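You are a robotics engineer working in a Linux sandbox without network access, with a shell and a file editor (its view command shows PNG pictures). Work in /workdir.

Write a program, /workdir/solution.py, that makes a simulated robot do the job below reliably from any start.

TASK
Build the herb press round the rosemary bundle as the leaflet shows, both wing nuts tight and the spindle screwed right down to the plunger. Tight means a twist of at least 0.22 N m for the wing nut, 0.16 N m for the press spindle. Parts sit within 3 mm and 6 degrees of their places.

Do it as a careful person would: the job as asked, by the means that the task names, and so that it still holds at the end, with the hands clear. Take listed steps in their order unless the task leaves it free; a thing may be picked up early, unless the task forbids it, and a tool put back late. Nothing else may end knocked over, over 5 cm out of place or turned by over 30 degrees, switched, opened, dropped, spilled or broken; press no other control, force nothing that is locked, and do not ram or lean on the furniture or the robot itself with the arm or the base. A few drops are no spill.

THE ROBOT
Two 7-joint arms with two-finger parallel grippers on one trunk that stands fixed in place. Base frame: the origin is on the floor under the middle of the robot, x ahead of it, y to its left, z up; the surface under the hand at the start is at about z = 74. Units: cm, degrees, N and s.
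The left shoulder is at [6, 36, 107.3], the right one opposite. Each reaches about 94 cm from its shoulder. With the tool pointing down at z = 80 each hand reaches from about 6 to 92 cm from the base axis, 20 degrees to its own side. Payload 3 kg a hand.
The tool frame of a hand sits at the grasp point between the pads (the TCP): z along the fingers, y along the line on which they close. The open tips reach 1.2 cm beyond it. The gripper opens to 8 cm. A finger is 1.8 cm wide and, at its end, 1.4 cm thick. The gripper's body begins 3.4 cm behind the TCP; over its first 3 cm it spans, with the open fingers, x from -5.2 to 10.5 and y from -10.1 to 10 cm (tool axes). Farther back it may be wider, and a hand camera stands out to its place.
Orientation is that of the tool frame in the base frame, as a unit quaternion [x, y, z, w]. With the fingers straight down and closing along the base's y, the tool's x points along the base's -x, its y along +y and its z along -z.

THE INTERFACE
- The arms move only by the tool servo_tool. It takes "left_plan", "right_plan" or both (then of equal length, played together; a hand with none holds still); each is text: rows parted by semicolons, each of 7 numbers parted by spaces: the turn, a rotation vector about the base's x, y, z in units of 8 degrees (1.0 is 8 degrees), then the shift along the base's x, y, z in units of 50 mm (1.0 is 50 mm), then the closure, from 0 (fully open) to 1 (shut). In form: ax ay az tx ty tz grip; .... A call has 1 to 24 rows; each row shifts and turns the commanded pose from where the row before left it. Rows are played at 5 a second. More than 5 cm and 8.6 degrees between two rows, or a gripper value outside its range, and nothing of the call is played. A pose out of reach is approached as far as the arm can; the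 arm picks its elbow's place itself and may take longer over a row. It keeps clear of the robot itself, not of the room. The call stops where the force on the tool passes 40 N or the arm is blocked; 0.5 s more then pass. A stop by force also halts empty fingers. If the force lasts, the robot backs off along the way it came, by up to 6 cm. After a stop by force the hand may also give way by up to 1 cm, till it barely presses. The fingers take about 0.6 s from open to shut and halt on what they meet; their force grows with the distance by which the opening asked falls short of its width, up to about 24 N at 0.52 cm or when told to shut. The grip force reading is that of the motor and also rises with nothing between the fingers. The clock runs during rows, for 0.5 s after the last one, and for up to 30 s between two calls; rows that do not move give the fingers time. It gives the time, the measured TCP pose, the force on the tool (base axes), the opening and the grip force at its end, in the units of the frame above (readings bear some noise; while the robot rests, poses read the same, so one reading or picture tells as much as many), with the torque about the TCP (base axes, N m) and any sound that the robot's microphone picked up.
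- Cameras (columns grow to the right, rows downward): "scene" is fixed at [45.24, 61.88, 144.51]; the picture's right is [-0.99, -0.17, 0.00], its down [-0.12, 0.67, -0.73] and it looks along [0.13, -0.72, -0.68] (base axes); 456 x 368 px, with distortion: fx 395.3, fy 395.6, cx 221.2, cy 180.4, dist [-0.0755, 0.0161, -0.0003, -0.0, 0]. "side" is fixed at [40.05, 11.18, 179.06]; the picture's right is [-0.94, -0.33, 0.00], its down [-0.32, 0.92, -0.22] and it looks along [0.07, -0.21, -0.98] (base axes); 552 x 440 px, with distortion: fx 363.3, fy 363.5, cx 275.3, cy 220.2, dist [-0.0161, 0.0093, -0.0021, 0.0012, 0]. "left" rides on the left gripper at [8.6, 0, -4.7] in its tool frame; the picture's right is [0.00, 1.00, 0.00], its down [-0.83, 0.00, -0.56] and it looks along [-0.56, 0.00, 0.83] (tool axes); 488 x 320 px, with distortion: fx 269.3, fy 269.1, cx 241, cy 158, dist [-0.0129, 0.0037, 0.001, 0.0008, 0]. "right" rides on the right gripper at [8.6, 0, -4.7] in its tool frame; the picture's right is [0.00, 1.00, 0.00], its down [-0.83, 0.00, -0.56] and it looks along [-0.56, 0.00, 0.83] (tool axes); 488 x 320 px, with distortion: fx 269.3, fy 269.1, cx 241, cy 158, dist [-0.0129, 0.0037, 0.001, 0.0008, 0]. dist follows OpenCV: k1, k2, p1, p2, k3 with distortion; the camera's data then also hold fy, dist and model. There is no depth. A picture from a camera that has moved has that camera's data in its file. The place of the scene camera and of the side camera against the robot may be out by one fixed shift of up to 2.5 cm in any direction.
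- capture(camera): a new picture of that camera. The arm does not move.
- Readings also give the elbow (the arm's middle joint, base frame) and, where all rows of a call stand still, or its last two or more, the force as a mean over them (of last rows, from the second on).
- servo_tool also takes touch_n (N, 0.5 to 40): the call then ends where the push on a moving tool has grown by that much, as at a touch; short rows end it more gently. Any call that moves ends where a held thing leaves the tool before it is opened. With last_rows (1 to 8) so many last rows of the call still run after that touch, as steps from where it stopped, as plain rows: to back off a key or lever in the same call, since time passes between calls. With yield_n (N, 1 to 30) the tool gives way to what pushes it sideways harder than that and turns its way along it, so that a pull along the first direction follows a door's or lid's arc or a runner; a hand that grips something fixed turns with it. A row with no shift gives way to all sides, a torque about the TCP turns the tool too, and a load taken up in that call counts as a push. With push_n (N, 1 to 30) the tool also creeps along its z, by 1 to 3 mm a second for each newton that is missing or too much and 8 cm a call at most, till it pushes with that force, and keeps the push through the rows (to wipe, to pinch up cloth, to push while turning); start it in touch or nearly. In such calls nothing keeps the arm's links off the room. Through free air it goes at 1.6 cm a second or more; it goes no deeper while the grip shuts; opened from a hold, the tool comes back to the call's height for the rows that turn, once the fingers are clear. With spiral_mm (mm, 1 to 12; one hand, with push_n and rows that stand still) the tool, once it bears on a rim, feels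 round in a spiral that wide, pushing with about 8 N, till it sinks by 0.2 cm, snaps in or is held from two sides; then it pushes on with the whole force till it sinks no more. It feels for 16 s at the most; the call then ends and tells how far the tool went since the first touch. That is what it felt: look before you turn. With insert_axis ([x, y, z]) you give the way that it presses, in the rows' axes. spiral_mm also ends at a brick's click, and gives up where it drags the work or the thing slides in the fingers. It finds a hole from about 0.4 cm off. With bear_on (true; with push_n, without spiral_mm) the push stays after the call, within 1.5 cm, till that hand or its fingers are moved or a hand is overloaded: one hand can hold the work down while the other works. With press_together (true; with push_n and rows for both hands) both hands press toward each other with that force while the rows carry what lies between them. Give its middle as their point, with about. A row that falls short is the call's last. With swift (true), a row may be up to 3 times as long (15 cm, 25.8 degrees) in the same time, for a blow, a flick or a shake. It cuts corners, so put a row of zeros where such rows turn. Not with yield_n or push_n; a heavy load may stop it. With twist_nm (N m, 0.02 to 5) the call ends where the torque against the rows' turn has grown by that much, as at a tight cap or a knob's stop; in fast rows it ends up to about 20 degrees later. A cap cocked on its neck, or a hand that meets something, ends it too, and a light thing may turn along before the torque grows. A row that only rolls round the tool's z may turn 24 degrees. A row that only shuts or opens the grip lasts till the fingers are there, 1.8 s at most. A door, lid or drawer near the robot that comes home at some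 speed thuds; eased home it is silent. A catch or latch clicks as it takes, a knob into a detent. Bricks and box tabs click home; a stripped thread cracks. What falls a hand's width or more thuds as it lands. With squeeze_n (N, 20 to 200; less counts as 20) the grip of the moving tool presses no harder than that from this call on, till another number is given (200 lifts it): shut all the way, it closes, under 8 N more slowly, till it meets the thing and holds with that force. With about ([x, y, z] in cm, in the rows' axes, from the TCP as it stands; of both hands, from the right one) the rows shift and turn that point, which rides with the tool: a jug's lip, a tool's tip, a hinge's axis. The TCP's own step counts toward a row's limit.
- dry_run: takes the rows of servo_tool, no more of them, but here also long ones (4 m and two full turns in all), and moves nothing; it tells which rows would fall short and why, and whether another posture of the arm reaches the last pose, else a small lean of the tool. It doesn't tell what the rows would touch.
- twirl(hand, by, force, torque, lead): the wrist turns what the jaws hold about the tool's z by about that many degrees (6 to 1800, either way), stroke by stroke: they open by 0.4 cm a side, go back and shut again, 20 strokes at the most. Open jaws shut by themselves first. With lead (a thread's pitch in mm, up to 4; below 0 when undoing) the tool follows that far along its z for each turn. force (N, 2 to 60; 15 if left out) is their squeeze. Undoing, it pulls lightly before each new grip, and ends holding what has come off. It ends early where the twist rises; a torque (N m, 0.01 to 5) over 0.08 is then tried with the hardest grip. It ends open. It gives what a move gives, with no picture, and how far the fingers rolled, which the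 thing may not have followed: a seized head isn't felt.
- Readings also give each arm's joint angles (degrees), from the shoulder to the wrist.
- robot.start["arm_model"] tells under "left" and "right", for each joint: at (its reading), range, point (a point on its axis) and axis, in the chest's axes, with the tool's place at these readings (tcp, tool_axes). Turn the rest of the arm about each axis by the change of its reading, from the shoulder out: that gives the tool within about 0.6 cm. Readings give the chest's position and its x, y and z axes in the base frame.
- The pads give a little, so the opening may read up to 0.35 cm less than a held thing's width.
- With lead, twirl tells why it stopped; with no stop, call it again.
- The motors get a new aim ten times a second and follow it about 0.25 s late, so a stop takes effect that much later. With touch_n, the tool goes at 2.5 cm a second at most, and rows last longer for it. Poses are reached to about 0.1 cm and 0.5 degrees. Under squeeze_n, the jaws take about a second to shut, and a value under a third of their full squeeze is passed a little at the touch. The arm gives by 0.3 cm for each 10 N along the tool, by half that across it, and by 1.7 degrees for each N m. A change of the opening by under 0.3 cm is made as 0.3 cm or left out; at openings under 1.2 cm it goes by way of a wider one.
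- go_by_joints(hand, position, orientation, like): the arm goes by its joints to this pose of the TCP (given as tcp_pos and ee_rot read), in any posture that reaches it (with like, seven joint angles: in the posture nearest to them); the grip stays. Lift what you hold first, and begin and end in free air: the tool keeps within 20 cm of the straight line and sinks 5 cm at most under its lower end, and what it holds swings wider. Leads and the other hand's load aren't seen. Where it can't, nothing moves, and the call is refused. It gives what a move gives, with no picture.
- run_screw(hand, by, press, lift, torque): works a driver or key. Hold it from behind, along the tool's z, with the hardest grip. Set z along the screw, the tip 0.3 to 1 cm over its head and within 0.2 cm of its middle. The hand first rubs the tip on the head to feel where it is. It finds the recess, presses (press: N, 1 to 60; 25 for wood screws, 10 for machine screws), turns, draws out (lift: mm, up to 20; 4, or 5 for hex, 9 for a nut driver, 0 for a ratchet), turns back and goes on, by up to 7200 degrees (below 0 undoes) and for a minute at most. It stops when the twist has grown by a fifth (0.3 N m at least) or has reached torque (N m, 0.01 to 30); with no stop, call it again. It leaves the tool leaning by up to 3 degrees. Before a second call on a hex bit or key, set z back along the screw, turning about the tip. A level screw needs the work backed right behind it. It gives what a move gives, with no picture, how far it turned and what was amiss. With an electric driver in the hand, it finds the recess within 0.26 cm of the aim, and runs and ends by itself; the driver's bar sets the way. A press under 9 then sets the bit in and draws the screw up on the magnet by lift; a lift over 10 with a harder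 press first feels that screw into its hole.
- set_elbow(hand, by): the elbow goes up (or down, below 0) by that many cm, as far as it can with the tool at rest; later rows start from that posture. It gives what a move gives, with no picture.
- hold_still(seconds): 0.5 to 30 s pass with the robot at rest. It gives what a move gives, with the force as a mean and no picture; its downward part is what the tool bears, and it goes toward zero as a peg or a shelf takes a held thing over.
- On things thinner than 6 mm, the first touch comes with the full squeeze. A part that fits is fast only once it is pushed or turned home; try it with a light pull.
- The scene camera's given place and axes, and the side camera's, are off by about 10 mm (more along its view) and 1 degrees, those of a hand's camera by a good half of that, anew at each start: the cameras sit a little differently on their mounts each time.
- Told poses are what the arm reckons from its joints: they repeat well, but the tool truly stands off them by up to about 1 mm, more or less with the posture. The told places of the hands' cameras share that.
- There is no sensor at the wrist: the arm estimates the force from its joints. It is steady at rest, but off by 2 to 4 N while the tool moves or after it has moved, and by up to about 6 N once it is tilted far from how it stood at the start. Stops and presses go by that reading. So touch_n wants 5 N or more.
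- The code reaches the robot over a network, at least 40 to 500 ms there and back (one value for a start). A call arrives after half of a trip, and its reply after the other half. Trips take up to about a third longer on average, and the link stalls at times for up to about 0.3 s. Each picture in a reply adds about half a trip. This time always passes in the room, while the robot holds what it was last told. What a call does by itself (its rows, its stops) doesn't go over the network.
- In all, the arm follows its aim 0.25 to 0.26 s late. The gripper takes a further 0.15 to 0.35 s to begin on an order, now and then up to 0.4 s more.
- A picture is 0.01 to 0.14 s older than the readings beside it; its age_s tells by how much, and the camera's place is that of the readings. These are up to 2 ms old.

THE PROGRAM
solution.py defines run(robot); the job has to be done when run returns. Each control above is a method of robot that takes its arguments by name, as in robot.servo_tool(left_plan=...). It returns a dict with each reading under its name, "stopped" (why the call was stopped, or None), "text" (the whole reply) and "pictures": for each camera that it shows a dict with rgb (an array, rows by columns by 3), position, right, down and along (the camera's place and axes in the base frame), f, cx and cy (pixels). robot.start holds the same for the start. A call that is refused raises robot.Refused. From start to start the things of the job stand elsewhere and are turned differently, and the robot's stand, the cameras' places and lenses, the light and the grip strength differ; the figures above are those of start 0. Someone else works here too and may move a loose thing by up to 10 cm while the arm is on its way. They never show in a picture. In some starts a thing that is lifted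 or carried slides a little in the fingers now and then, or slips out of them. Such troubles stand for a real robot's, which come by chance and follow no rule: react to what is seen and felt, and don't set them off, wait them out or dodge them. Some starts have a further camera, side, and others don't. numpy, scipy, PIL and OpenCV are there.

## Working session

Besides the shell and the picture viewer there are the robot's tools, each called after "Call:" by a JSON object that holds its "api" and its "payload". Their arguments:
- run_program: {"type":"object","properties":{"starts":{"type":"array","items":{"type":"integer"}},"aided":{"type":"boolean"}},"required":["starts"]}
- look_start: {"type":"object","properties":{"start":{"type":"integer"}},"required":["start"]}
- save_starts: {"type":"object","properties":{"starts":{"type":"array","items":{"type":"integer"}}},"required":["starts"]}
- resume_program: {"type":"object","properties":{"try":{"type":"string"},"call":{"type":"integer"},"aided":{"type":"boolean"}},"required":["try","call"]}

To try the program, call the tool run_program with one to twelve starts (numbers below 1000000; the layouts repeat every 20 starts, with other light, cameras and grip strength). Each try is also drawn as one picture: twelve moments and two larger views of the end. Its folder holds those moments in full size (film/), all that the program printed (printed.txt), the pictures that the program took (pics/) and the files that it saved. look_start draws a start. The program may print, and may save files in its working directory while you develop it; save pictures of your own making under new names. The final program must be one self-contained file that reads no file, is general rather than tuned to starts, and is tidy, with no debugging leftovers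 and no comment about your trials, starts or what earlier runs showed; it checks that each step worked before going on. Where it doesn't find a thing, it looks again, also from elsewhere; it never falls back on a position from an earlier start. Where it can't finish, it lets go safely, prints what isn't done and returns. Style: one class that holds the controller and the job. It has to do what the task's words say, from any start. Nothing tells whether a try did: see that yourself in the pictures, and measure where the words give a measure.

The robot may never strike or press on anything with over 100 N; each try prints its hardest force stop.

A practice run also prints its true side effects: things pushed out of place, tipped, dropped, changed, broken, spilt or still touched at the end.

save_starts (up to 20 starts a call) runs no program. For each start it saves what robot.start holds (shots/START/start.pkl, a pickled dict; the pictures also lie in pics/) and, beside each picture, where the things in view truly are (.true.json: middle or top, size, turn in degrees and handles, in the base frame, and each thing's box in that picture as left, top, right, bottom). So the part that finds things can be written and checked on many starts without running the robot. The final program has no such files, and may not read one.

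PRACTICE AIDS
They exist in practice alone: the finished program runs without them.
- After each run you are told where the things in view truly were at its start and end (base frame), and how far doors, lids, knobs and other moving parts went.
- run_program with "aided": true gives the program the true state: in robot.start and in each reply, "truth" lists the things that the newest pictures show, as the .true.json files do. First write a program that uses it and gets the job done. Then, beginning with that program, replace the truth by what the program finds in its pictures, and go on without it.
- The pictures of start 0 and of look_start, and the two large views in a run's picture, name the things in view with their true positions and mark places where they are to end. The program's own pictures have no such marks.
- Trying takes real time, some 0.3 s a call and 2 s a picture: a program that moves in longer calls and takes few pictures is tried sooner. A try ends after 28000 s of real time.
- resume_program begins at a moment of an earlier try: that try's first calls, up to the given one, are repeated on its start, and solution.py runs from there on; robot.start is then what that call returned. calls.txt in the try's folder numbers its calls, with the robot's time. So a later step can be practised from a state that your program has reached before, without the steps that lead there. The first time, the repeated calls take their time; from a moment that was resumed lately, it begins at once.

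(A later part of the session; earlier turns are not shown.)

```bash
cd /workdir && cat src/38_plan.py src/25_parts.py
```

```text
SIDE = {"left": 1, "right": -1}
SHOULDER = {hand: np.array([6, 36 * side, 107.3]) for hand, side in SIDE.items()}
REACH, ROLL = 71.5, 140
HAND_BOXES = np.array([[(-2.1, -10.2, -10.3), (2.1, 10.2, -3.4)], [(-5.2, -1.8, -8.3), (-2.1, 1.8, -4.5)],
                       [(2.1, -1.6, -10.3), (11, 1.6, -4.5)], [(-4.4, -4.4, -16), (4.4, 4.4, -10.3)],
                       [(-6, -6, -27), (6, 6, -16)]])
ARM_BOXES = np.array([[(-5, -4.6, -4.6), (12.5, 4.6, 4.6)], [(-4, -4, -28), (11, 4, -4.6)]])
BOX_CORNERS = grid((0, 0, 0), (1, 1, 1), 1)


def wrist_roll(hand, tool):
    """About how far the last joint stands from the middle of its range, and the yaw that belongs to this reading."""
    lean, yaw = swing_twist(tool)
    azimuth = bearing(tool[:3, 3] - SHOULDER[hand])
    middle = azimuth - 45 * SIDE[hand] - 0.7 * lean @ heading(azimuth)
    return wrap(yaw - middle), middle + wrap(yaw - middle)


def outward(hand, tool):
    """The level line from the shoulder to the tool."""
    return (tool[:3, 3] - SHOULDER[hand]) * [1, 1, 0]


def wrist_pose(hand, tool):
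    """About where the wrist is while the elbow is up, with z along the forearm and x to the side on which that bulges."""
    forearm, axis = unit(unit(outward(hand, tool)) - 0.7 * Z), tool[:3, 2]
    ahead = unit(forearm - axis * (forearm @ axis))
    return frame(tool[:3, 3] - 20.7 * axis - 8.8 * ahead, forearm, SIDE[hand] * np.cross(axis, ahead))


def stretch(hand, tool):
    return np.linalg.norm(wrist_pose(hand, tool)[:3, 3] - SHOULDER[hand])


def leg(hand, start, goal, step=4.5, turn=8.0, count=1):
    """The poses from a start to a goal, in even steps, that keep the wrist's roll within its range."""
    ends = np.array([[*tool[:3, 3], *swing_twist(tool)[0], wrist_roll(hand, tool)[1]] for tool in (start, goal)])
    change = ends[1] - ends[0]
    count = max(count, np.linalg.norm(change[:3]) / step, (np.linalg.norm(change[3:6]) + abs(change[6])) / turn)
    return [pose(v[:3], v[3:6]) @ hand_down((0, 0, 0), v[6]) for v in np.linspace(*ends, int(np.ceil(count)) + 1)[1:]]


def route(hand, stops, *steps):
    return [tool for start, goal in zip(stops, stops[1:]) for tool in leg(hand, start, goal, *steps)]


def plan_text(poses, closure):
    """The rows that lead from each pose to the next."""
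    rows = [[*turn_between(a, b) / 8, *(b[:3, 3] - a[:3, 3]) / 5, closure] for a, b in zip(poses, poses[1:])]
    return ";".join(" ".join(f"{value:.5f}" for value in row) for row in rows)


def camera_pose(eye, target, right=None):
    """The tool's pose with its camera at a point and looking at another."""
    along = unit(np.subtract(target, eye))
    return frame(eye, along, np.cross(Z, along) if right is None else right) @ inverse(CAMERA)


def way_out(tool):
    """The direction in which fingers slide off what they held: upward, or backward if the tool lies flat."""
    across = tool[:3, 1]
    return unit(Z - across * across[2]) if tool[2, 2] < -0.5 else unit(0.1 * Z - tool[:3, 2])


def gaps(boxes, at, scene):
    """How near boxes at a pose come to each thing of a scene, and last to the ground."""
    corners = apply(at, (boxes[:, :1] + BOX_CORNERS * (boxes[:, 1:] - boxes[:, :1])).reshape(-1, 3))
    near = ((scene.points > corners.min(axis=0) - 3) & (scene.points < corners.max(axis=0) + 3)).all(axis=1)
    beyond = np.abs(apply(inverse(at), scene.points[near])[:, None] - boxes.mean(axis=1)) - (boxes[:, 1] - boxes[:, 0]) / 2
    out = np.full(scene.owners[-1] + 1, 3.0)
    np.minimum.at(out, scene.owners[near], np.linalg.norm(np.maximum(beyond, 0), axis=2).min(axis=1))
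    return np.append(out, (corners[:, 2] - ground(corners, scene.floors)).min())


def pose_cost(hand, tool, opening, scene):
    """How awkward a pose is for a hand, and the way out of it; infinite where it is out of reach or touches."""
    roll, reach = wrist_roll(hand, tool)[0], max(stretch(hand, shifted(tool, 7 * k * way_out(tool))) for k in (0, 1))
    line = outward(hand, tool)
    forward = swing_twist(tool)[0] @ np.cross(unit(line), Z)
    if abs(roll) > ROLL or reach > REACH or tool[2, 2] > 0.1 or forward > max(np.linalg.norm(line) - 35, 25):
        return np.inf
    arm = gaps(ARM_BOXES, wrist_pose(hand, tool), scene).min()
    if arm < 1:
        return np.inf
    cost = 0.5 * (roll / ROLL) ** 4 + np.interp(reach, (66, 68, 70, REACH), (0, 0.1, 0.4, 4)) + max(forward - 15, 0) / 15 + 3 - arm
    cost += 10 * sum(np.linalg.norm((snag - tool)[:3, 3]) < 10 and angle_between(snag[:3, 2], tool[:3, 2]) < 15
                     for snag in scene.snags)
    for boxes, least, ample in ((HAND_BOXES, 0.4, 2.5), (finger_boxes(opening), 0.02, 0.9)):
        gap = gaps(boxes, tool, scene)
        if gap.min() > least:
            shifts = [out * way_out(tool) + up * Z for out, up in ((1.2, 0), (2.5, 0), (5, 0), (7, 2.5), (7, 7), (7, 11))]
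            gap = np.min([gap] + [gaps(boxes, shifted(tool, shift), scene) for shift in shifts], axis=0)
        if gap.min() <= least:
            return np.inf
        cost += (ample * np.maximum(1 - gap[:-1] / ample, 0) ** 2 + 4 * np.maximum(least + 0.33 - gap[:-1], 0)).sum()
    return cost


def grips(at, opening, widths, leans, yaws=range(0, 360, 15), cost=0.0, nudge=np.eye(4), low=False, rough=False):
    """Ways to take a part: the tool at a point of it, leaning about the line of closing, at any of the yaws about its axis.

    A low grip is made with the fingertips at the ground; after a rough one the part has to be put down and taken anew.
    """
    return [Record(tool=pose(at, Y * lean) @ hand_down((0, 0, 0)) @ nudge, opening=opening, widths=widths, yaws=yaws,
                   lean=lean, cost=cost + abs(lean) / 50, low=low, rough=rough) for lean in leans]


def grip_frame(part):
    """The part's pose; if it lies, it is rolled about its axis till its y axis is level."""
    axis = part.pose[:3, 2]
    return part.pose if axis[2] > 0.7 else frame(part.pose[:3, 3], axis, Z)


def grip_pose(part, grip, yaw, floors):
    """The tool's pose for a grip; for a low grip the fingertips are brought down to the ground."""
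    tool = grip_frame(part) @ pose(turn=Z * yaw) @ grip.tool
    if grip.low:
        tips = apply(tool, [(x, y * (grip.opening / 2 + 1.42), 1.2) for x in (-0.9, 0.9) for y in (-1, 1)])
        tool = shifted(tool, Z * min(0.03 - (tips[:, 2] - ground(tips, floors)).min(), 1.1))
    return tool


BOTH_WAYS = (0, 180)
SLIGHT = (0, 12, -12, 24, -24)
STEEP = (40, -40, 55, -55, 70, -70, 90, -90)
RAISING_GRIPS = {"nut": grips((0, 0, 1.4), 5.6, (1.3, 4.2), (70,), (0,), low=True)[0],
                 "spindle": grips((0, 0, 4.6), 3.6, (0.7, 1.25), (75,), (0,), nudge=pose(-Z * 0.5))[0]}
GRIPS = {
    "base": [grip for flip in BOTH_WAYS for grip in
             grips((0, 5.5, 2.87), 2.0, (0.4, 1.0), SLIGHT, [*range(-30, 31, 15), *range(150, 211, 15)], nudge=pose(turn=Z * flip))],
    "pan": [grip for flip in BOTH_WAYS for grip in grips((0, 4.95, 2.2), 2.6, (0.12, 0.8), SLIGHT, nudge=pose(turn=Z * flip))],
    "disc": grips((0, 0, 2.2), 7.8, (5.5, 6.2), SLIGHT[:3]) + grips((0, 0, 2.6), 7.8, (5.5, 6.2), SLIGHT[1:], cost=0.3),
    "tube": grips((0, 0, 4.6), 7.6, (4.5, 5.2), SLIGHT + STEEP),
    "bundle": grips((0, 0, 3.9), 6.8, (3.5, 4.3), SLIGHT + STEEP),
    "plunger": grips((0, 0, 2.6), 4.8, (1.4, 2.0), SLIGHT) + grips((0, 0, 2.7), 4.0, (1.4, 2.0), STEEP),
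    "sleeve": grips((0, 0, 9.2), 4.6, (1.5, 2.1), SLIGHT) + grips((0, 0, 8), 4.6, (1.5, 2.1), (90, -90), low=True),
    "crossbar": grips((0, 0, 1.4), 6.0, (2.9, 3.4), SLIGHT[:3], BOTH_WAYS)
    + grips((0, 0, 1.8), 4.4, (2.9, 3.4), SLIGHT[:3], BOTH_WAYS, cost=1)
    + [grip for roll in (15, -15, 30, -30) for grip in
       grips((0, 0, 1.0), 5.0, (1.2, 3.8), SLIGHT[:3], BOTH_WAYS, 2 + abs(roll) / 30, pose(turn=X * roll), low=True, rough=True)],
    "nut": grips((0, 0, 1.55), 4.0, (1.3, 1.85), (0,), BOTH_WAYS)
    + grips((0, 0, 1.3), 5.0, (0.2, 4.2), SLIGHT, range(0, 360, 30), 2.5, low=True, rough=True)
    + [RAISING_GRIPS["nut"]] + grips((0, 0, 1.4), 5.6, (1.3, 4.2), (90, -90, 106, -106, 123, -123), BOTH_WAYS, low=True)
    + [grip for skew in (0, -20, 20, -45, 45, -70, 70, -90, 90) for aside in (0, -0.5, 0.5) for grip in
       grips((0, 0, 1.2), 5.2 - abs(skew) / 75, (0.2, 4.2), (90, -90, 123, -123), BOTH_WAYS, 2 + abs(skew) / 40 + abs(aside),
             pose(X * aside, Z * skew), low=True, rough=True)],
    "spindle": grips((0, 0, 7.6), 6.6, (3.7, 4.7), (0,), range(0, 360, 60))
    + [grip for height in (4.6, 3.6, 2.6) for opening in (3.6, 2.2) for back in (0, 0.5) for side in (1, -1) for grip in
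       grips((0, 0, height), opening, (0.7, 1.25), (75 * side, 90 * side), (90 - 90 * side,),
             (4.6 - height) / 4 + (3.6 - opening) / 5 + back, pose(-Z * back), rough=side < 0)]
    + grips((0, 0, 7.4), 6.0, (3.7, 4.7), (90, -90, 75, -75), BOTH_WAYS, 2, pose(-Z * 0.3), rough=True)
    + [grip for skew in (-90, 90) for grip in
       grips((0, 0, 7.4), 3.0, (1.2, 2.0), (90, -90), BOTH_WAYS, 2, pose(-Z * 1.9, Z * skew), rough=True)]
    + grips((0, 0, 1.0), 2.4, (0.7, 1.25), (75, -75), BOTH_WAYS, 3, low=True, rough=True),
}


def place(mate, at, entry=0.0, drop=0.0, opening=None, yaws=range(0, 360, 15), snug=True, stance=np.eye(4), thread=None):
    """A place on another part. The first touch may come `entry` above it, and the part is let go `drop` above it."""
    return Record(mate=mate, offset=pose(at), entry=entry, drop=drop, opening=opening, yaws=yaws, snug=snug, stance=stance,
                  thread=thread)


def goal_pose(target, yaw=0.0, above=0.0):
    return target.mate.pose @ target.offset @ pose(Z * above, Z * yaw) @ target.stance


NUT_THREAD = Record(pitch=0.14, depth=0.8, flats=180, opening=5.2, torque=0.22)
SPINDLE_THREAD = Record(pitch=0.5, depth=2.5, flats=60, opening=5.8, torque=0.16)
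ORDER = ("pan", "disc", "tube", "bundle", "plunger", "sleeve", "sleeve", "crossbar", "nut", "nut", "spindle")
TAPS = 0.15 * np.array([0 * X, X, -X, Y, -Y])
PARKED = {hand: hand_down([45, 48 * side, 104]) for hand, side in SIDE.items()}
WORK_AREA = ((38, -62), (92, 58))
SURVEY = [((44, 26, 112), (64, 28), None), ((58, 50, 108), (66, 28), None), ((72, 44, 113), (74, 36), -Y),
          ((76, 22, 113), (74, 16), -Y), ((66, 22, 104), (68, -2), None), ((44, 16, 108), (64, 0), None),
          ((56, 8, 108), (70, 30), None)]
SURVEY_ORDER = {"left": (0, 1, 2, 3, 4, 5, 6), "right": (6, 5, 4, 1, 2, 3, 0)}
def wing(turn):
    outline = [(0.7, 0.12), (1.36, 0.39), (1.95, 1.35), (1.71, 2.18), (1.13, 2.1), (0.7, 1.0)]
    return solid("glinting", outline, -0.18, 0.18, place=pose(turn=Z * turn) @ pose(turn=X * 90), gap=0.15)


def knob(radius, z0, z1):
    outline = np.stack([circle(radius, 6, 30 + aside) for aside in (-4, 4)], axis=1).reshape(-1, 2)
    return solid("black", outline, z0, z1, gap=0.2)


def pair(colour, radius, z0, z1, gap):
    return [solid(colour, radius, z0, z1, place=pose(X * x), gap=gap) for x in (-ROD_SPREAD, ROD_SPREAD)]


TABLE = 74.0
BOARD = 0.8
ROD_SPREAD = 7.8
SHAPES = {
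    "base": [solid("teal", rounded_box(10, 6.4, 1.5), 0, 1.45, gap=0.5), solid("teal", 5.8, 1.45, 2.25, 5.17, gap=0.5),
             *pair("steel", 0.4, 1.45, 14.9, 0.4)],
    "pan": [solid("mirroring", 5.1, 0, 3.2, 4.8, gap=0.4), solid("steel", 4.8, 0, 0.4, gap=0.6), solid("steel", 0.4, 0.4, 1.4)],
    "disc": [solid("white", 3.0, 0, 2.1, 2.55), solid("white", 2.55, 0, 1.2, 0.43)],
    "tube": [solid("mirroring", 2.5, 0, 6, 2.23)],
    "bundle": [solid("green", 2.02, 0.5, 4.5), solid("green", 1.57, 0, 5)],
    "plunger": [solid("red", 2.12, 0, 0.78), solid("red", 0.88, 0.78, 3.4)],
    "sleeve": [solid("black", 0.93, 0, 11, 0.57)],
    "crossbar": [solid("brown", rounded_box(9.5, 1.6, 0.55), 0, 1.4, 0.6), solid("brass", 1.3, 1.4, 1.8, 0.72, gap=0.2),
                 *pair("black", 0.43, 1.35, 1.4, 0.2)],
    "nut": [solid("glinting", 0.84, 0, 1.2, 0.42, gap=0.15), wing(0), wing(180)],
    "spindle": [solid("glinting", 0.55, 0, 6.55, gap=0.2), knob(2.28, 6.55, 7.91), knob(1.98, 7.91, 8.2)],
    "left board": [solid("wood", rounded_box(13.5, 15.5, 0.05), 0, 0.8, gap=1.0)],
    "right board": [solid("wood", rounded_box(13.5, 15.5, 0.05), 0, 0.8, gap=1.0),
                    solid("wood", rounded_box(1.8, 1.8, 0.05), 0.8, 4.3, 0.6, pose([8, 3, 0]), gap=0.8),
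                    *[solid("wood", 0.35, 0.8, 3.0, place=pose([x, 7, 0]), gap=1.0) for x in (-9, -2)]],
}
COLOURS = {
    "teal": [(-0.39, -0.05, -0.7), (0.17, 0.17, 0.7)],
    "wood": [(0.2, 0.34, -0.4), (0.08, 0.13, 0.45)],
    "green": [(0.06, 0.33, -0.56), (0.07, 0.14, 0.5)],
    "red": [(0.9, 0.16, -0.9), (0.33, 0.3, 0.7)],
    "brown": [(0.3, 0.3, -1.15), (0.12, 0.2, 0.35)],
    "brass": [(0.23, 0.68, -0.74), (0.12, 0.18, 0.55)],
    "black": [(0.04, 0.05, -1.45), (0.14, 0.2, 0.5)],
    "steel": [(0.02, 0.04, -0.35), (0.1, 0.16, 0.8)],
    "white": [(0.0, 0.03, -0.1), (0.08, 0.13, 0.55)],
}
```

```bash
cd /workdir && cat src/20_shapes.py src/30_vision.py
```

```text
def loop_samples(corners, gap):
    """Evenly spread points along a closed polygon, with the direction of the polygon at each."""
    sides = np.roll(corners, -1, axis=0) - corners
    lengths = np.linalg.norm(sides, axis=1)
    ends = np.cumsum(lengths)
    count = max(int(ends[-1] / gap), 10)
    along = (np.arange(count) + 0.5) * ends[-1] / count
    k = np.searchsorted(ends, along)
    return corners[k] + sides[k] * (1 - (ends[k] - along) / lengths[k])[:, None], unit(sides[k])


def circle(radius, count=96, start=0.0):
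    return radius * heading(start + np.arange(count) * 360.0 / count)[:, :2]


def rounded_box(half_x, half_y, radius):
    signs = np.repeat([[1, 1], [-1, 1], [-1, -1], [1, -1]], 6, axis=0)
    return circle(radius, 24, 7.5) + signs * [half_x - radius, half_y - radius]


def solid(colour, section, z0, z1, bore=0.0, place=None, gap=0.3):
    """A prism along z over a convex outline, or a cylinder where the section is a radius; it may be bored."""
    place = np.eye(4) if place is None else place
    radius = section if np.isscalar(section) else 0.0
    outline = circle(radius) if radius else np.array(section, float)
    normals = unit((np.roll(outline, -1, axis=0) - outline) @ [[0, -1], [1, 0]])
    loops = [outline] + ([circle(bore)] if bore else [])
    edges = [loop_samples(np.column_stack([loop, np.full(len(loop), z)]), gap) for loop in loops for z in (z0, z1)]
    rim = loop_samples(np.column_stack([outline, np.zeros(len(outline))]), 2 * gap)[0]
    levels = np.linspace(z0, z1, 2 * int((z1 - z0) / gap / 2 + 1) + 1)[1::2]
    inner = rim.mean(axis=0) + bore * unit(rim)
    shares = np.linspace(0, 1, 2 * int(np.linalg.norm(rim - inner, axis=1).min() / gap / 2 + 1) + 1)[1::2]
    skin = [rim + Z * z for z in levels] + [inner + (rim - inner) * s + Z * z for s in shares for z in (z0, z1)]
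    return Record(colour=colour, place=place, back=inverse(place), radius=radius, bore=bore, z0=z0, z1=z1, gap=gap,
                  outline=outline, normals=normals, offsets=(normals * outline).sum(axis=1), skin=apply(place, np.vstack(skin)),
                  points=apply(place, np.vstack([e[0] for e in edges])),
                  tangents=np.vstack([e[1] for e in edges]) @ place[:3, :3].T)


def block(x0, x1, y0, y1, z0, z1):
    return solid("any", [(x0, y0), (x1, y0), (x1, y1), (x0, y1)], z0, z1, gap=1.0)


def cylinder_span(start, way, radius):
    a = np.maximum((way[:, :2] ** 2).sum(axis=1), 1e-12)
    b = (start[:, :2] * way[:, :2]).sum(axis=1)
    root = np.sqrt(np.maximum(b * b - a * ((start[:, :2] ** 2).sum(axis=1) - radius ** 2), 0))
    return (-b - root) / a, (-b + root) / a


def hidden(solids, points, eye, grow=-0.03):
    """Tells which points lie behind or inside the solids, seen from the eye."""
    out = np.zeros(len(points), bool)
    for s in solids:
        start = apply(s.back, points)
        way = apply(s.back, eye) - start
        way[np.abs(way) < 1e-9] = 1e-9
        low, high = (s.z0 - grow - start[:, 2]) / way[:, 2], (s.z1 + grow - start[:, 2]) / way[:, 2]
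        enter, leave = np.maximum(np.minimum(low, high), 0), np.minimum(np.maximum(low, high), 1)
        if s.radius:
            near, far = cylinder_span(start, way, s.radius + grow)
        else:
            rate = way[:, :2] @ s.normals.T + 1e-12
            cross = (s.offsets + grow - start[:, :2] @ s.normals.T) / rate
            near, far = np.where(rate < 0, cross, -1).max(axis=1), np.where(rate > 0, cross, 2).min(axis=1)
        enter, leave = np.maximum(enter, near), np.minimum(leave, far)
        inside = leave - enter
        if s.bore:
            near, far = cylinder_span(start, way, max(s.bore - grow, 0))
            inside -= np.maximum(np.minimum(leave, far) - np.maximum(enter, near), 0)
        out |= inside > 1e-4
    return out


def contour(solids, eye):
    """The edges and outlines of solids that the eye can see: points and their tangents."""
    points, tangents = [s.points for s in solids], [s.tangents for s in solids]
    for s in solids:
        if s.z1 - s.z0 > 2.5 * s.gap:
            levels = np.arange(s.z0 + s.gap / 2, s.z1, s.gap)
            facing = s.normals @ apply(s.back, eye)[:2] > s.offsets
            for foot in s.outline[facing != np.roll(facing, 1)]:
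                points.append(apply(s.place, [*foot, 0] + np.outer(levels, Z)))
                tangents.append(np.tile(s.place[:3, 2], (len(levels), 1)))
    points, tangents = np.vstack(points), np.vstack(tangents)
    seen = ~hidden(solids, points, eye)
    return points[seen], tangents[seen]


def project(view, points):
    """Pixels and depths of points of the base frame."""
    local = (points - view.eye[:3, 3]) @ view.eye[:3, :3]
    depth = local[..., 2]
    x, y = (np.clip(local[..., k] / np.maximum(depth, 1e-3), -1.6, 1.6) for k in (0, 1))
    k1, k2, p1, p2, k3 = view.dist
    r2 = x * x + y * y
    gain = 1 + r2 * (k1 + r2 * (k2 + r2 * k3))
    u = x * gain + 2 * p1 * x * y + p2 * (r2 + 2 * x * x)
    v = y * gain + 2 * p2 * x * y + p1 * (r2 + 2 * y * y)
    return np.stack([u, v], axis=-1) * view.focal + view.centre, depth


def sample(image, pixels):
    """The image's values at an array of pixels, which has two leading dimensions."""
    return cv2.remap(image, pixels.astype(np.float32), None, cv2.INTER_LINEAR, borderMode=cv2.BORDER_REPLICATE)


CAMERA = frame([8.6, 0, -4.7], [-0.5625, 0, 0.8268], Y)


def finger_boxes(width):
    """The two fingers at an opening, as low and high corners of boxes in the tool's frame."""
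    links = [(0.9, 0, 1.42, -0.7, 1.2), (1.0, 0.2, 2.0, -2.0, -0.7), (1.1, 0.3, 2.65, -3.4, -2.0)]
    return np.sort([[(-half, side * (width / 2 + inner), z0), (half, side * (width / 2 + outer), z1)]
                    for half, inner, outer, z0, z1 in links for side in (-1, 1)], axis=1)


def pad_edges():
    """The tip and side edges of the open pads, in the tool's frame: points and tangents."""
    tips = [(0.9, side * y, 0.984) for side in (-1, 1) for y in np.linspace(4.2, 4.75, 6)]
    sides = [(0.9, side * 4.947, z) for side in (-1, 1) for z in np.linspace(-0.4, 0.8, 7)]
    return np.array(tips + sides), np.array([Y] * len(tips) + [Z] * len(sides))


def make_view(picture, hand, width):
    """A hand camera's picture, with the pose of the tool that took it."""
    axes = np.column_stack([picture["right"], picture["down"], picture["along"]])
    told = pose(picture["position"], Rotation.from_matrix(axes).as_matrix())
    image = cv2.GaussianBlur(picture["rgb"].astype(np.float32), (0, 0), 0.7)
    return Record(hand=hand, tool=told @ inverse(CAMERA), eye=told, width=width, image=image,
                  fingers=[block(*box.T.ravel()) for box in finger_boxes(width)],
                  focal=np.array([picture["f"], picture.get("fy", picture["f"])]),
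                  centre=np.array([picture["cx"], picture["cy"]]), dist=np.array(picture.get("dist", np.zeros(5)), float))


def rays(view, pixels):
    """The directions of pixels in the camera's frame."""
    matrix = np.array([[view.focal[0], 0, view.centre[0]], [0, view.focal[1], view.centre[1]], [0, 0, 1]])
    flat = cv2.undistortPoints(np.asarray(pixels, float)[:, None], matrix, view.dist)[:, 0]
    return unit(np.column_stack([flat, np.ones(len(flat))]))


def features(view):
    """Rays and descriptors of the distinct spots in a picture, without those on the fingers."""
    grey = cv2.normalize(view.image.mean(axis=2), None, 0, 255, cv2.NORM_MINMAX).astype(np.uint8)
    spots, codes = cv2.SIFT_create(700, contrastThreshold=0.015, enable_precise_upscale=True).detectAndCompute(grey, None)
    if len(spots) < 2:
        return Record(rays=np.zeros((0, 3)), codes=np.zeros((0, 128)), sizes=np.zeros(0))
    ways = rays(view, [spot.pt for spot in spots])
    free = ~hidden(view.fingers, apply(CAMERA, 30 * ways), CAMERA[:3, 3], grow=1.0)
    return Record(rays=ways[free], codes=np.sqrt(codes / codes.sum(axis=1, keepdims=True))[free],
                  sizes=np.array([spot.size for spot in spots])[free])


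def skew_error(a, b, baseline):
    """By how many pixels two rays from the ends of a baseline miss each other."""
    across_a, across_b = np.cross(baseline, a), np.cross(baseline, b)
    return 270 * (across_a * b).sum(axis=-1) / np.sqrt((across_a ** 2).sum(axis=-1) + (across_b ** 2).sum(axis=-1) + 1e-9)


def ray_depths(a, b, gap):
    """How far along two rays, whose starts lie a gap apart, they come nearest."""
    cosine, along_a, along_b = (a * b).sum(axis=-1), (a * gap).sum(axis=-1), (b * gap).sum(axis=-1)
    sine2 = np.maximum(1 - cosine ** 2, 1e-9)
    return (along_a - cosine * along_b) / sine2, (cosine * along_a - along_b) / sine2


def pair_features(views, found, mount, band, ratio):
    """The spots that two views share: the views' numbers, the rays and the spot's size."""
    pairs = []
    for i, j in combinations(range(len(views)), 2):
        one, other = views[i].tool @ mount, views[j].tool @ mount
        gap = other[:3, 3] - one[:3, 3]
        if np.linalg.norm(gap) < 5 or min(len(found[i].rays), len(found[j].rays)) < 2:
            continue
        unlike = np.sqrt(np.maximum(2 - 2 * found[i].codes @ found[j].codes.T, 0))
        p, q = np.nonzero(unlike < 0.62)
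        a, b = found[i].rays[p] @ one[:3, :3].T, found[j].rays[q] @ other[:3, :3].T
        possible = (np.abs(skew_error(a, b, unit(gap))) < band) & (np.min(ray_depths(a, b, gap), axis=0) > 10)
        table = np.full(unlike.shape, 0.62)
        table[p[possible], q[possible]] = unlike[p[possible], q[possible]]
        best, second = np.partition(table, 1, axis=1)[:, :2].T
        partner = table.argmin(axis=1)
        for k in np.nonzero((best < ratio * second) & (table.argmin(axis=0)[partner] == np.arange(len(best))))[0]:
            pairs.append((i, j, found[i].rays[k], found[j].rays[partner[k]], max(found[i].sizes[k], found[j].sizes[partner[k]])))
    return [np.array(column) for column in zip(*pairs)]


def calibrate(views):
    """Finds how a camera sits on its hand, and the points in space that its views share."""
    found = [features(view) for view in views]
    tools = np.array([view.tool for view in views])
    change = np.zeros(6)

    def lines(trial):
        eyes = tools @ CAMERA @ pose(trial[:3], trial[3:])
        return (np.einsum("nij,nj->ni", eyes[first, :3, :3], a), np.einsum("nij,nj->ni", eyes[second, :3, :3], b),
                eyes[first, :3, 3], eyes[second, :3, 3] - eyes[first, :3, 3])

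    def misses(trial):
        u, v, _, gap = lines(trial)
        return np.concatenate([skew_error(u, v, unit(gap)) / np.sqrt(1 + (sizes / 5) ** 2), 0.5 * trial])

    for band, ratio, scales in ((14, 0.72, (3, 1)), (2.5, 0.85, (1, 0.4))):
        pairs = pair_features(views, found, CAMERA @ pose(change[:3], change[3:]), band, ratio)
        if not pairs:
            return CAMERA, np.zeros((0, 3))
        first, second, a, b, sizes = pairs
        for scale in scales:
            change = least_squares(misses, change, loss="cauchy", f_scale=scale, max_nfev=20).x
    u, v, start, gap = lines(change)
    sharp = (np.abs(misses(change)[:-6]) < 0.7) & ((u * v).sum(axis=1) < 0.985)
    return CAMERA @ pose(change[:3], change[3:]), (start + u * ray_depths(u, v, gap)[0][:, None])[sharp]


def make_part(kind, at, solids=None):
    """A part at a pose. Its views are those that show it there; its mate is the part that it is mounted on."""
    solids = solids or SHAPES[kind]
    points = np.vstack([s.points for s in solids])
    middle = (points.min(axis=0) + points.max(axis=0)) / 2
    standing = solids[1:] if kind in FLOORS else solids
    return Record(kind=kind, solids=solids, pose=at, middle=middle, radius=np.linalg.norm(points - middle, axis=1).max(),
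                  cloud=np.vstack([points] + [s.skin for s in standing]), score=0.0, views=[], mate=None,
                  boxes=np.array([[s.points.min(axis=0), s.points.max(axis=0)] for s in solids]))


def joined(parts):
    """Several parts as one, in the frame of the first."""
    solids = []
    for part in parts:
        at = inverse(parts[0].pose) @ part.pose
        solids += [changed(s, place=at @ s.place, back=inverse(at @ s.place), skin=apply(at, s.skin), points=apply(at, s.points),
                           tangents=s.tangents @ at[:3, :3].T) for s in part.solids]
    return make_part(parts[0].kind, parts[0].pose, solids)


def centre(part):
    return apply(part.pose, part.middle)


def in_sight(view, points, others=()):
    """Tells which points of the base frame the picture shows, with the fingers and other parts in the way."""
    eye = view.eye[:3, 3]
    pixels, depth = project(view, points)
    seen = (depth > 3) & (pixels > 3).all(axis=1) & (pixels < np.array(view.image.shape[1::-1]) - 4).all(axis=1)
    if not seen.any():
        return seen
    back = inverse(view.tool)
    seen[seen] = ~hidden(view.fingers, apply(back, points[seen]), apply(back, eye), grow=0.15)
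    for other in others:
        gap, way = centre(other) - eye, points - eye
        share = np.clip(way @ gap / (way ** 2).sum(axis=1), 0, 1)
        near = seen & (np.linalg.norm(way * share[:, None] - gap, axis=1) < other.radius)
        if near.any():
            back = inverse(other.pose)
            seen[near] = ~hidden(other.solids, apply(back, points[near]), apply(back, eye), grow=-0.03)
    return seen


def visible_edges(view, part, others):
    """The part's edge points that a view shows, and their tangents, in the part's frame."""
    points, tangents = contour(part.solids, apply(inverse(part.pose), view.eye[:3, 3]))
    world = apply(part.pose, points)
    broadside = np.abs((unit(world - view.eye[:3, 3]) * (tangents @ part.pose[:3, :3].T)).sum(axis=1)) < 0.92
    seen = broadside & in_sight(view, world, [other for other in others if other is not part])
    return points[seen], tangents[seen]


def match_edges(view, at, points, tangents, reach):
    """Looks across each edge point of a part at a pose for the picture's edge within some pixels, more from near by."""
    world = apply(at, points)
    pixels, depth = project(view, world)
    zoom = np.clip(24 / depth.mean(), 1, 2.2)
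    reach = reach * zoom
    along = unit(project(view, world + 0.02 * tangents @ at[:3, :3].T)[0] - pixels)
    across = along @ [[0, 1], [-1, 0]]
    steps = np.arange(-int(4 * reach) - 4, int(4 * reach) + 5) / 2
    line = pixels[:, None] + across[:, None] * steps[:, None]
    before, middle, after = (sample(view.image, line + along[:, None] * k) for k in (-1.2, 0, 1.2))
    profile = (before + middle + after) / 3
    slope = np.linalg.norm(profile[:, 2:] - profile[:, :-2], axis=2)
    drift = np.linalg.norm(after - before, axis=2)[:, 2:-2] / 2.4
    strength = np.maximum(slope[:, 1:-1] - drift, 0) / (profile[:, 2:-2].mean(axis=2) + 25)
    peaks = (slope[:, 1:-1] >= slope[:, :-2]) & (slope[:, 1:-1] > slope[:, 2:])
    merit = peaks * np.sqrt(strength) * np.exp(-0.5 * (steps[2:-2] / reach) ** 2)
    row, k = np.arange(len(points)), merit.argmax(axis=1)
    low, top, high = slope[row, k], slope[row, k + 1], slope[row, k + 2]
    offset = steps[k + 2] + 0.25 * np.clip((low - high) / np.minimum(low - 2 * top + high, -1e-9), -2, 2)
    weight = peaks[row, k] * strength[row, k] ** 2 / (strength[row, k] ** 2 + 0.04 ** 2)
    pull = np.stack([((project(view, world + 0.01 * axis)[0] - pixels) * across).sum(axis=1) / 0.01 for axis in np.eye(3)], axis=1)
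    return Record(world=world, pixels=pixels, offset=offset, pull=pull, weight=weight,
                  trust=weight / (1 + (offset / (0.6 * reach)) ** 2) / (0.7 * reach) ** 2,
                  met=weight * np.exp(-0.5 * (offset / (0.9 * zoom)) ** 2))


def levers(match, axes):
    """How a shift and a turn in the given axes move each matched point across its edge."""
    pull = match.pull @ axes[:3, :3]
    return np.hstack([pull, np.radians(np.cross(apply(inverse(axes), match.world), pull))])


def fit_pose(part, views, slack, others=(), axes=None, reaches=(4, 3, 2, 1.5, 1, 1)):
    """Moves a part onto its edges in the views, held by a slack in each of six ways; returns the share of edges met."""
    axes = pose(centre(part)) if axes is None else axes
    stiffness, moved, matches = 1 / np.square(slack), np.zeros(6), []
    for count, reach in enumerate(reaches):
        if count % 3 == 0:
            edges = [(view, *visible_edges(view, part, others)) for view in views]
        matches = [match_edges(view, part.pose, points, tangents, reach) for view, points, tangents in edges if len(points)]
        system, force = np.diag(stiffness), -stiffness * moved
        for match in matches:
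            rows = levers(match, axes)
            system += rows.T @ (rows * match.trust[:, None])
            force += rows.T @ (match.trust * match.offset)
        step = np.linalg.solve(system, force)
        moved += step
        part.pose = axes @ pose(step[:3], step[3:]) @ inverse(axes) @ part.pose
    met = np.concatenate([np.zeros(0)] + [match.met for match in matches])
    return met.sum() / max(len(met), 25)


def fit_mounts(parts, views, mounts, reaches=(2.5, 2, 1.5, 1.5, 1, 1, 1)):
    """Adjusts the cameras' mounts together with the parts' poses until all views agree."""
    size = 6 * (len(parts) + len(HANDS))
    stiffness = 1 / np.square(np.concatenate([[1, 1, 1, 10, 10, 10]] * len(parts) + [[0.3] * 6] * len(HANDS)))
    edges = [(view, k, *visible_edges(view, part, parts)) for view in views for k, part in enumerate(parts)]
    for reach in reaches:
        system, force = np.diag(stiffness), np.zeros(size)
        for view, k, points, tangents in edges:
            if len(points):
                match = match_edges(view, parts[k].pose, points, tangents, reach)
                rows = np.hstack([levers(match, pose(centre(parts[k]))), -levers(match, view.eye)])
                cells = np.concatenate([6 * k + np.arange(6), 6 * (len(parts) + HANDS.index(view.hand)) + np.arange(6)])
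                system[np.ix_(cells, cells)] += rows.T @ (rows * match.trust[:, None])
                force[cells] += rows.T @ (match.trust * match.offset)
        for view in views:
            if view.width > 7.9:
                match = match_edges(view, view.tool, *pad_edges(), reach)
                rows, weights = -levers(match, view.eye), 4 * match.trust
                cells = 6 * (len(parts) + HANDS.index(view.hand)) + np.arange(6)
                system[np.ix_(cells, cells)] += rows.T @ (rows * weights[:, None])
                force[cells] += rows.T @ (weights * match.offset)
        steps = np.linalg.solve(system, force).reshape(-1, 6)
        for part, step in zip(parts, steps):
            part.pose = shifted(turned(part.pose, step[3:], centre(part)), step[:3])
        for hand, step in zip(HANDS, steps[len(parts):]):
            mounts[hand] = mounts[hand] @ pose(step[:3], step[3:])
        for view in views:
            view.eye = view.tool @ mounts[view.hand]


def table_white(views):
    """The colour in which a camera shows the bare table."""
    grid = np.array([(x, y, TABLE) for x in np.arange(45, 92, 2.0) for y in np.arange(-56, 57, 2.0)])
    colours = np.vstack([sample(view.image, project(view, grid[None])[0])[0][in_sight(view, grid)] for view in views])
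    return np.median(colours[colours[:, 2] >= np.percentile(colours[:, 2], 65)], axis=0)


def tints(colours, white):
    """Redness, yellowness and brightness against the table's white, all as logarithms."""
    red, green, blue = np.moveaxis(np.log(np.maximum(colours, 0) / white + 0.06), -1, 0)
    return np.stack([red - green, green - blue, (red + green + blue) / 3], axis=-1)
```

```bash
cd /workdir && cat lab2.py && cat dev/log.py && cat ed.py && ls runs | tr '\n' ' '
```

```text
import pickle,glob,sys,os,time
for f in sorted(glob.glob('/workdir/src/*.py')): exec(compile(open(f).read(),f,'exec'))
TRUE = {'base':'press base','pan':'drip pan','disc':'drain disc','tube':'sieve tube','bundle':'rosemary bundle','plunger':'red plunger','crossbar':'wooden crossbar','sleeve':'black sleeve','nut':'wing nut','spindle':'press spindle'}
np.set_printoptions(precision=2,suppress=True,linewidth=200)
def r2(v,n=2): return '['+' '.join(f'{x:.{n}f}' for x in np.ravel(v))+']'
class Log:
    def __init__(s,run):
        s.dir=sorted(glob.glob(f'/workdir/runs/{run}'))[-1]
        s.d=pickle.load(open(s.dir+'/log.pkl','rb')); s.raw=s.d['views']; s.cache={}
    def view(s,k):
        if k not in s.cache:
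            l=s.raw[k]; pic=dict(l['pic']); pic['rgb']=cv2.imdecode(pic['rgb'],1)
            v=make_view(pic,l['hand'],l['width']); v.rgb=pic['rgb']
            v.tool=shifted(v.tool,-s.d['bias'][v.hand]); v.eye=v.tool@s.d['mounts'][v.hand]; describe(v,s.d['white'][v.hand]); v.no=k
            s.cache[k]=v
        return s.cache[k]
    def parts(s,k):
        out=[make_part(kind,p.copy()) if kind!='leaflet' else s.leaflet() for kind,p,m in s.raw[k]['parts']]
        for p,(_,_,m) in zip(out,s.raw[k]['parts']): p.score=1.0; p.mate=out[0] if m else None
        if out and all(p.kind!='leaflet' for p in out): out.append(s.leaflet())
        return out
    def leaflet(s):
        c=s.d['leaflet']
        if isinstance(c,dict): return Record(**{**c,'solids':[Record(**x) for x in c['solids']]})
        f=c[c[:,2]<74.1]; a=unit(f[-1]-f[0]); yaw=bearing(a)-90; h=LEAFLET.height
        card=solid("white",h*np.array([(0,0),(2*LEAFLET.slope,0),(LEAFLET.slope,1)]),-np.linalg.norm(f[-1]-f[0]),0,place=pose(turn=X*90),gap=1.0)
        return changed(make_part("leaflet",pose(f[0],Z*yaw),[card]),score=1.0)
    def truth(s,k,kind,near):
        l=[t for t in s.raw[k]['truth'] or [] if t['name']==TRUE[kind]]
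        return min(l,key=lambda t:np.linalg.norm(np.subtract(t['centre'],near))) if l else None
    def press(s,k):
        class R: start={'left_tcp_pos':[45,48,104],'right_tcp_pos':[45,-48,104],'left_ee_rot':[0,1,0,0],'right_ee_rot':[0,1,0,0],'text':''}
        p=HerbPress(R()); p.parts=s.parts(k); p.mounts=s.d['mounts']; p.in_reach=lambda *a:True; p.working=s.raw[k]['hand']
        return p
def draw(v,parts,sc=2,crop=None,pad=10,size=None,others=None):
    im=cv2.resize((255*(v.rgb[:,:,::-1]/255.)**0.75).astype(np.uint8),None,fx=sc,fy=sc,interpolation=cv2.INTER_CUBIC); U=[]
    for p in parts:
        e=visible_edges(v,p,parts if others is None else others)
        if not len(e[0]): continue
        m=match_edges(v,p.pose,*e,1)
        if crop is None or p is crop: U.append(m.pixels)
        for u,o,w in zip(m.pixels,m.offset,m.met):
            cv2.circle(im,tuple(np.round(((u+.5)*sc-.5)*4).astype(int)),4,(0,255,0) if w>0.3 else (0,0,255),-1,cv2.LINE_AA,2)
    if crop is not None and U:
        U=np.vstack(U); c=(U.min(0)+U.max(0))/2; r=(U.max(0)-U.min(0)).max()/2+pad
        im=cv2.getRectSubPix(im,(int(2*r*sc),)*2,tuple(c*sc))
    if size: im=cv2.resize(im,(size,size),interpolation=cv2.INTER_AREA)
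    return im[::-1,::-1].copy()
def tile(ims,cols,name):
    h,w=max(i.shape[0] for i in ims),max(i.shape[1] for i in ims)
    ims=[np.pad(i,((0,h-i.shape[0]),(0,w-i.shape[1]),(0,0))) for i in ims]
    while len(ims)%cols: ims.append(np.zeros_like(ims[0]))
    cv2.imwrite(f'/workdir/v/{name}.png',np.vstack([np.hstack(ims[i:i+cols]) for i in range(0,len(ims),cols)]))
def label(im,t): return cv2.putText(im,str(t),(4,16),0,0.55,(0,255,255),1,cv2.LINE_AA)
import re
def closer_calls(L,kind):
    """(start n, guess centre, view numbers, result line) of each look_closer."""
    lines=open(L.dir+'/out.txt').read().split('\n'); out=[]
    for i,l in enumerate(lines):
        m=re.search(r'> look_closer '+kind+r' \[(\S+) (\S+) (\S+)\].* n=(\d+)',l)
        if not m: continue
        res=next((x for x in lines[i:] if '< look_closer' in x),'')
        cnt=next((int(re.search(r'list(\d+)',x).group(1)) for x in lines[i:] if '< look_round' in x),0)
        n=int(m.group(4)); ks=[k for k,r in enumerate(L.raw) if r['n']>n][:cnt]
        if ks: out.append((n,np.array([float(m.group(j)) for j in (1,2,3)]),ks,res.strip()))
    return out


import resource, os, re, pickle, time, traceback, functools
LOG = Record(f=None, depth=0, views=[], truth={}, t0=time.time(), tag='')
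TRUE = {'base':'press base','pan':'drip pan','disc':'drain disc','tube':'sieve tube','bundle':'rosemary bundle','plunger':'red plunger','crossbar':'wooden crossbar','sleeve':'black sleeve','nut':'wing nut','spindle':'press spindle'}
def P(*a):
    LOG.f.write('  '*LOG.depth+' '.join(str(x) for x in a)+'\n'); LOG.f.flush()
def r2(v,n=2): return '['+' '.join(f'{x:.{n}f}' for x in np.ravel(v))+']'
def err(part):
    l=LOG.truth.get(TRUE.get(part.kind),[])
    s=f'{part.kind} {r2(centre(part))} tilt {angle_between(part.pose[:3,2],Z):.1f} sc {part.score:.2f}'
    if not l: return s
    t=min(l,key=lambda t:np.linalg.norm(centre(part)-t['centre']))
    return s+f" ERR {r2(centre(part)-t['centre'])} ttilt {t['tilt']} yaw {bearing(part.pose[:,0]):.0f}/{t['yaw']:.0f}"
def tl(h,T):
    l,y=swing_twist(T); return f'{h[0]} {r2(T[:3,3],1)} lean {np.linalg.norm(l):.0f} roll {wrist_roll(h,T)[0]:.0f} str {stretch(h,T):.0f}'
def brief(x):
    if isinstance(x,Record):
        if hasattr(x,'kind'): return err(x)
        if hasattr(x,'grip') and hasattr(x,'tool'): return f'way({tl(x.hand,x.tool)} glean {x.grip.lean} at {r2(x.grip.tool[:3,3],1)} cost {x.cost:.1f})'
        if hasattr(x,'mate'): return f'on {x.mate.kind} {r2(x.offset[:3,3],1)}'
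        if hasattr(x,'image'): return f'view{x.no}'
        return '.'
    if isinstance(x,np.ndarray): return r2(x[:3,3]) if x.shape==(4,4) else r2(x)
    if isinstance(x,list): return f'list{len(x)}'
    if isinstance(x,(float,np.floating)): return f'{x:.2f}'
    if isinstance(x,tuple): return ''
    return str(x)
def wrap_method(name,enter=True):
    f=getattr(HerbPress,name)
    @functools.wraps(f)
    def g(self,*a,**k):
        if enter: P(f'> {name}',*[brief(x) for x in a],f't={self.now["time_s"]} n={LOG.n} r={time.time()-LOG.t0:.0f}')
        LOG.depth+=1
        try: r=f(self,*a,**k)
        finally: LOG.depth-=1
        extra=''
        if name in('confirm','find','let_go','screw_down') and hasattr(a[0],'kind'): extra=err(a[0])
        if name=='measure_load': extra=err(self.load.part)+f' held {r2(self.load.held[:3,3])} ax {r2(self.load.held[:3,2])} x {r2(self.load.held[:3,0])} {LOG.fit/.7:.2f} {LOG.rates[-1:]}'
        if name=='stroke': extra=r2(self.load.part.pose[:3,3])
        if name=='lower': extra=f'left {self.aim[a[0]][2,3]-a[1]:.2f}'
        if name=='confirm': extra+=f' rate {LOG.rates[-1]}'
        if name=='follow_press': extra=err(self.part('base'))+f' fit {LOG.fit:.2f}'
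        if name=='first_look': extra=''.join('\n    '+err(p) for p in self.parts)
        if name in('confirm','measure_load'): LOG.rates=[]
        P(f'< {name}' if enter else f'- {name} '+' '.join(brief(x) for x in a[:2]),'=',brief(r),extra)
        return r
    setattr(HerbPress,name,g)
for n in 'first_look find look_closer look_round survey grasp put insert let_go set_down install screw_down bring_base_near'.split(): wrap_method(n)
for n in 'confirm follow_press measure_load plan lower stroke wanted_shift'.split(): wrap_method(n,False)
LOG.rates=[]; LOG.n=0; LOG.fit=0
_rate,_fit,_call,_snap,_reach=rate,fit_pose,HerbPress.call,HerbPress.snap,HerbPress.in_reach
def rate(*a,**k):
    r=_rate(*a,**k); LOG.rates.append(round(float(r),2)); return r
def fit_pose(*a,**k):
    LOG.fit=_fit(*a,**k); return LOG.fit
def note(r):
    if r.get('truth'):
        T={}
        for t in r['truth']: T.setdefault(t['name'],[]).append(t)
        LOG.truth.update(T)
def call(self,control,**k):
    r=_call(self,control,**k); LOG.n+=1; note(r)
    if control=='set_elbow': P(f". {LOG.n} elbow {k['hand']} {r[k['hand']+'_elbow']} q={r2(r[k['hand']+'_joint angles'],0)} t={r['time_s']}",[l for l in r['text'].split('\n') if not re.match(r'(time_s|left_|right_|chest|truth|\w+ joints allow)',l)])
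    if control=='servo_tool':
        h='left' if 'left_plan' in k else 'right'; n=self.now
        extra=[l for l in n['text'].split('\n') if l and not re.match(r'(time_s|left_|right_|chest|truth|\w+ joints allow|\w+ hand: (played|all))',l)]
        opts={a:b for a,b in k.items() if 'plan' not in a}; rows=k[h+'_plan'].count(';')+1
        if opts or r['stopped'] or rows==1 or any('heard' in l or 'reach' in l for l in extra):
            P(f". {LOG.n} {h[0]}{rows} {opts or ''} p={n[h+'_tcp_pos']} F={n[h+'_ft_force']} M={n[h+'_moment'][2]} w={n[h+'_gripper_width']} g={n[h+'_finger_force']} q={r2(n[h+'_joint angles'][2:],0)}",'STOP' if r['stopped'] else '',' | '.join(extra).replace("the commanded pose now lies on the row's line, as far along as the tool got",'')[:330])
    return r
def snap(self,hand):
    v=_snap(self,hand); v.no=len(LOG.views)
    LOG.views.append(dict(pic={k:(cv2.imencode('.png',x)[1] if k=='rgb' else x) for k,x in self.now['pictures'][hand].items()},hand=hand,width=self.width(hand),truth=self.now.get('truth'),n=LOG.n,t=self.now['time_s'],
        parts=[(p.kind,p.pose.copy(),p.mate is not None) for p in self.parts],held=self.load and (self.load.part.kind,self.load.held.copy())))
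    return v
def in_reach(self,hand,*tools):
    r=_reach(self,hand,*tools); LOG.n+=1
    if not r: P('  unreachable',tl(hand,tools[-1]))
    return r
HerbPress.call,HerbPress.snap,HerbPress.in_reach=call,snap,in_reach
_init=HerbPress.__init__
def init(self,robot): _init(self,robot); LOG.press=self
HerbPress.__init__=init
def traced(name):
    f=getattr(HerbPress,name)
    def g(self):
        try: return f(self)
        except Exception: P(traceback.format_exc()[-900:]); raise
    setattr(HerbPress,name,g)
traced('build'); traced('finish')
_run=run
def run(robot):
    LOG.f=open('out.txt','w'); note(robot.start)
    try: _run(robot)
    except Exception: P(traceback.format_exc()); print('CRASH',traceback.format_exc()[-300:])
    finally:
        s=LOG.press; P('end',s.now['time_s'],'real',round(time.time()-LOG.t0),s.undone)
        print('t',s.now['time_s'],'real',round(time.time()-LOG.t0),'MB',resource.getrusage(resource.RUSAGE_SELF).ru_maxrss//1024)
        pickle.dump(dict(views=LOG.views,bias=s.bias,mounts=s.mounts,white=s.white,leaflet=[{**vars(p),'solids':[vars(x) for x in p.solids]} for p in s.parts if p.kind=='leaflet'][0],parts=[(p.kind,p.pose,p.mate is not None) for p in s.parts]),open('log.pkl','wb'))
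def sub(path, *pairs):
    s=open(path).read()
    for a,b in pairs:
        assert s.count(a)==1,(path,a,s.count(a))
        s=s.replace(a,b)
    open(path,'w').write(s)
def method(path,name,text):
    import re
    s=open(path).read()
    m=re.search(r'^( *)def '+name+r'\(.*?(?=^\1(def |# |class )|^(def |[A-Z_]+[ ,])|\Z)',s,re.S|re.M); assert m,name
    old=m.group(0); tail=old[len(old.rstrip('\n')):]
    s=s[:m.start()]+(text.strip('\n')+tail if text.strip() else '')+s[m.end():]
    open(path,'w').write(s)
002_start5 003_start5 004_start0 005_start2 006_start2 007_start2 008_start2 009_start2 010_start2 011_start2 012_start2 013_start2 014_start10 014_start23 014_start46 014_start78 015_start20 015_start24 015_start27 015_start29 015_start30 015_start31 015_start32 015_start35 015_start36 015_start38 015_start39 015_start43 016_start0 016_start2 016_start5 017_start11 017_start16 017_start19 017_start2 017_start4 017_start7 018_start101 018_start103 018_start106 018_start107 018_start108 018_start109 018_start110 018_start112 018_start113 018_start116 018_start117 018_start119 019_start101 019_start103 019_start107 019_start108 019_start109 019_start110 019_start112 019_start113 019_start117 019_start119 019_start5002 019_start5011 020_start0 020_start5 021_start200 021_start201 021_start203 021_start205 021_start207 021_start208 021_start209 021_start210 021_start214 021_start215 021_start218 021_start219 
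```

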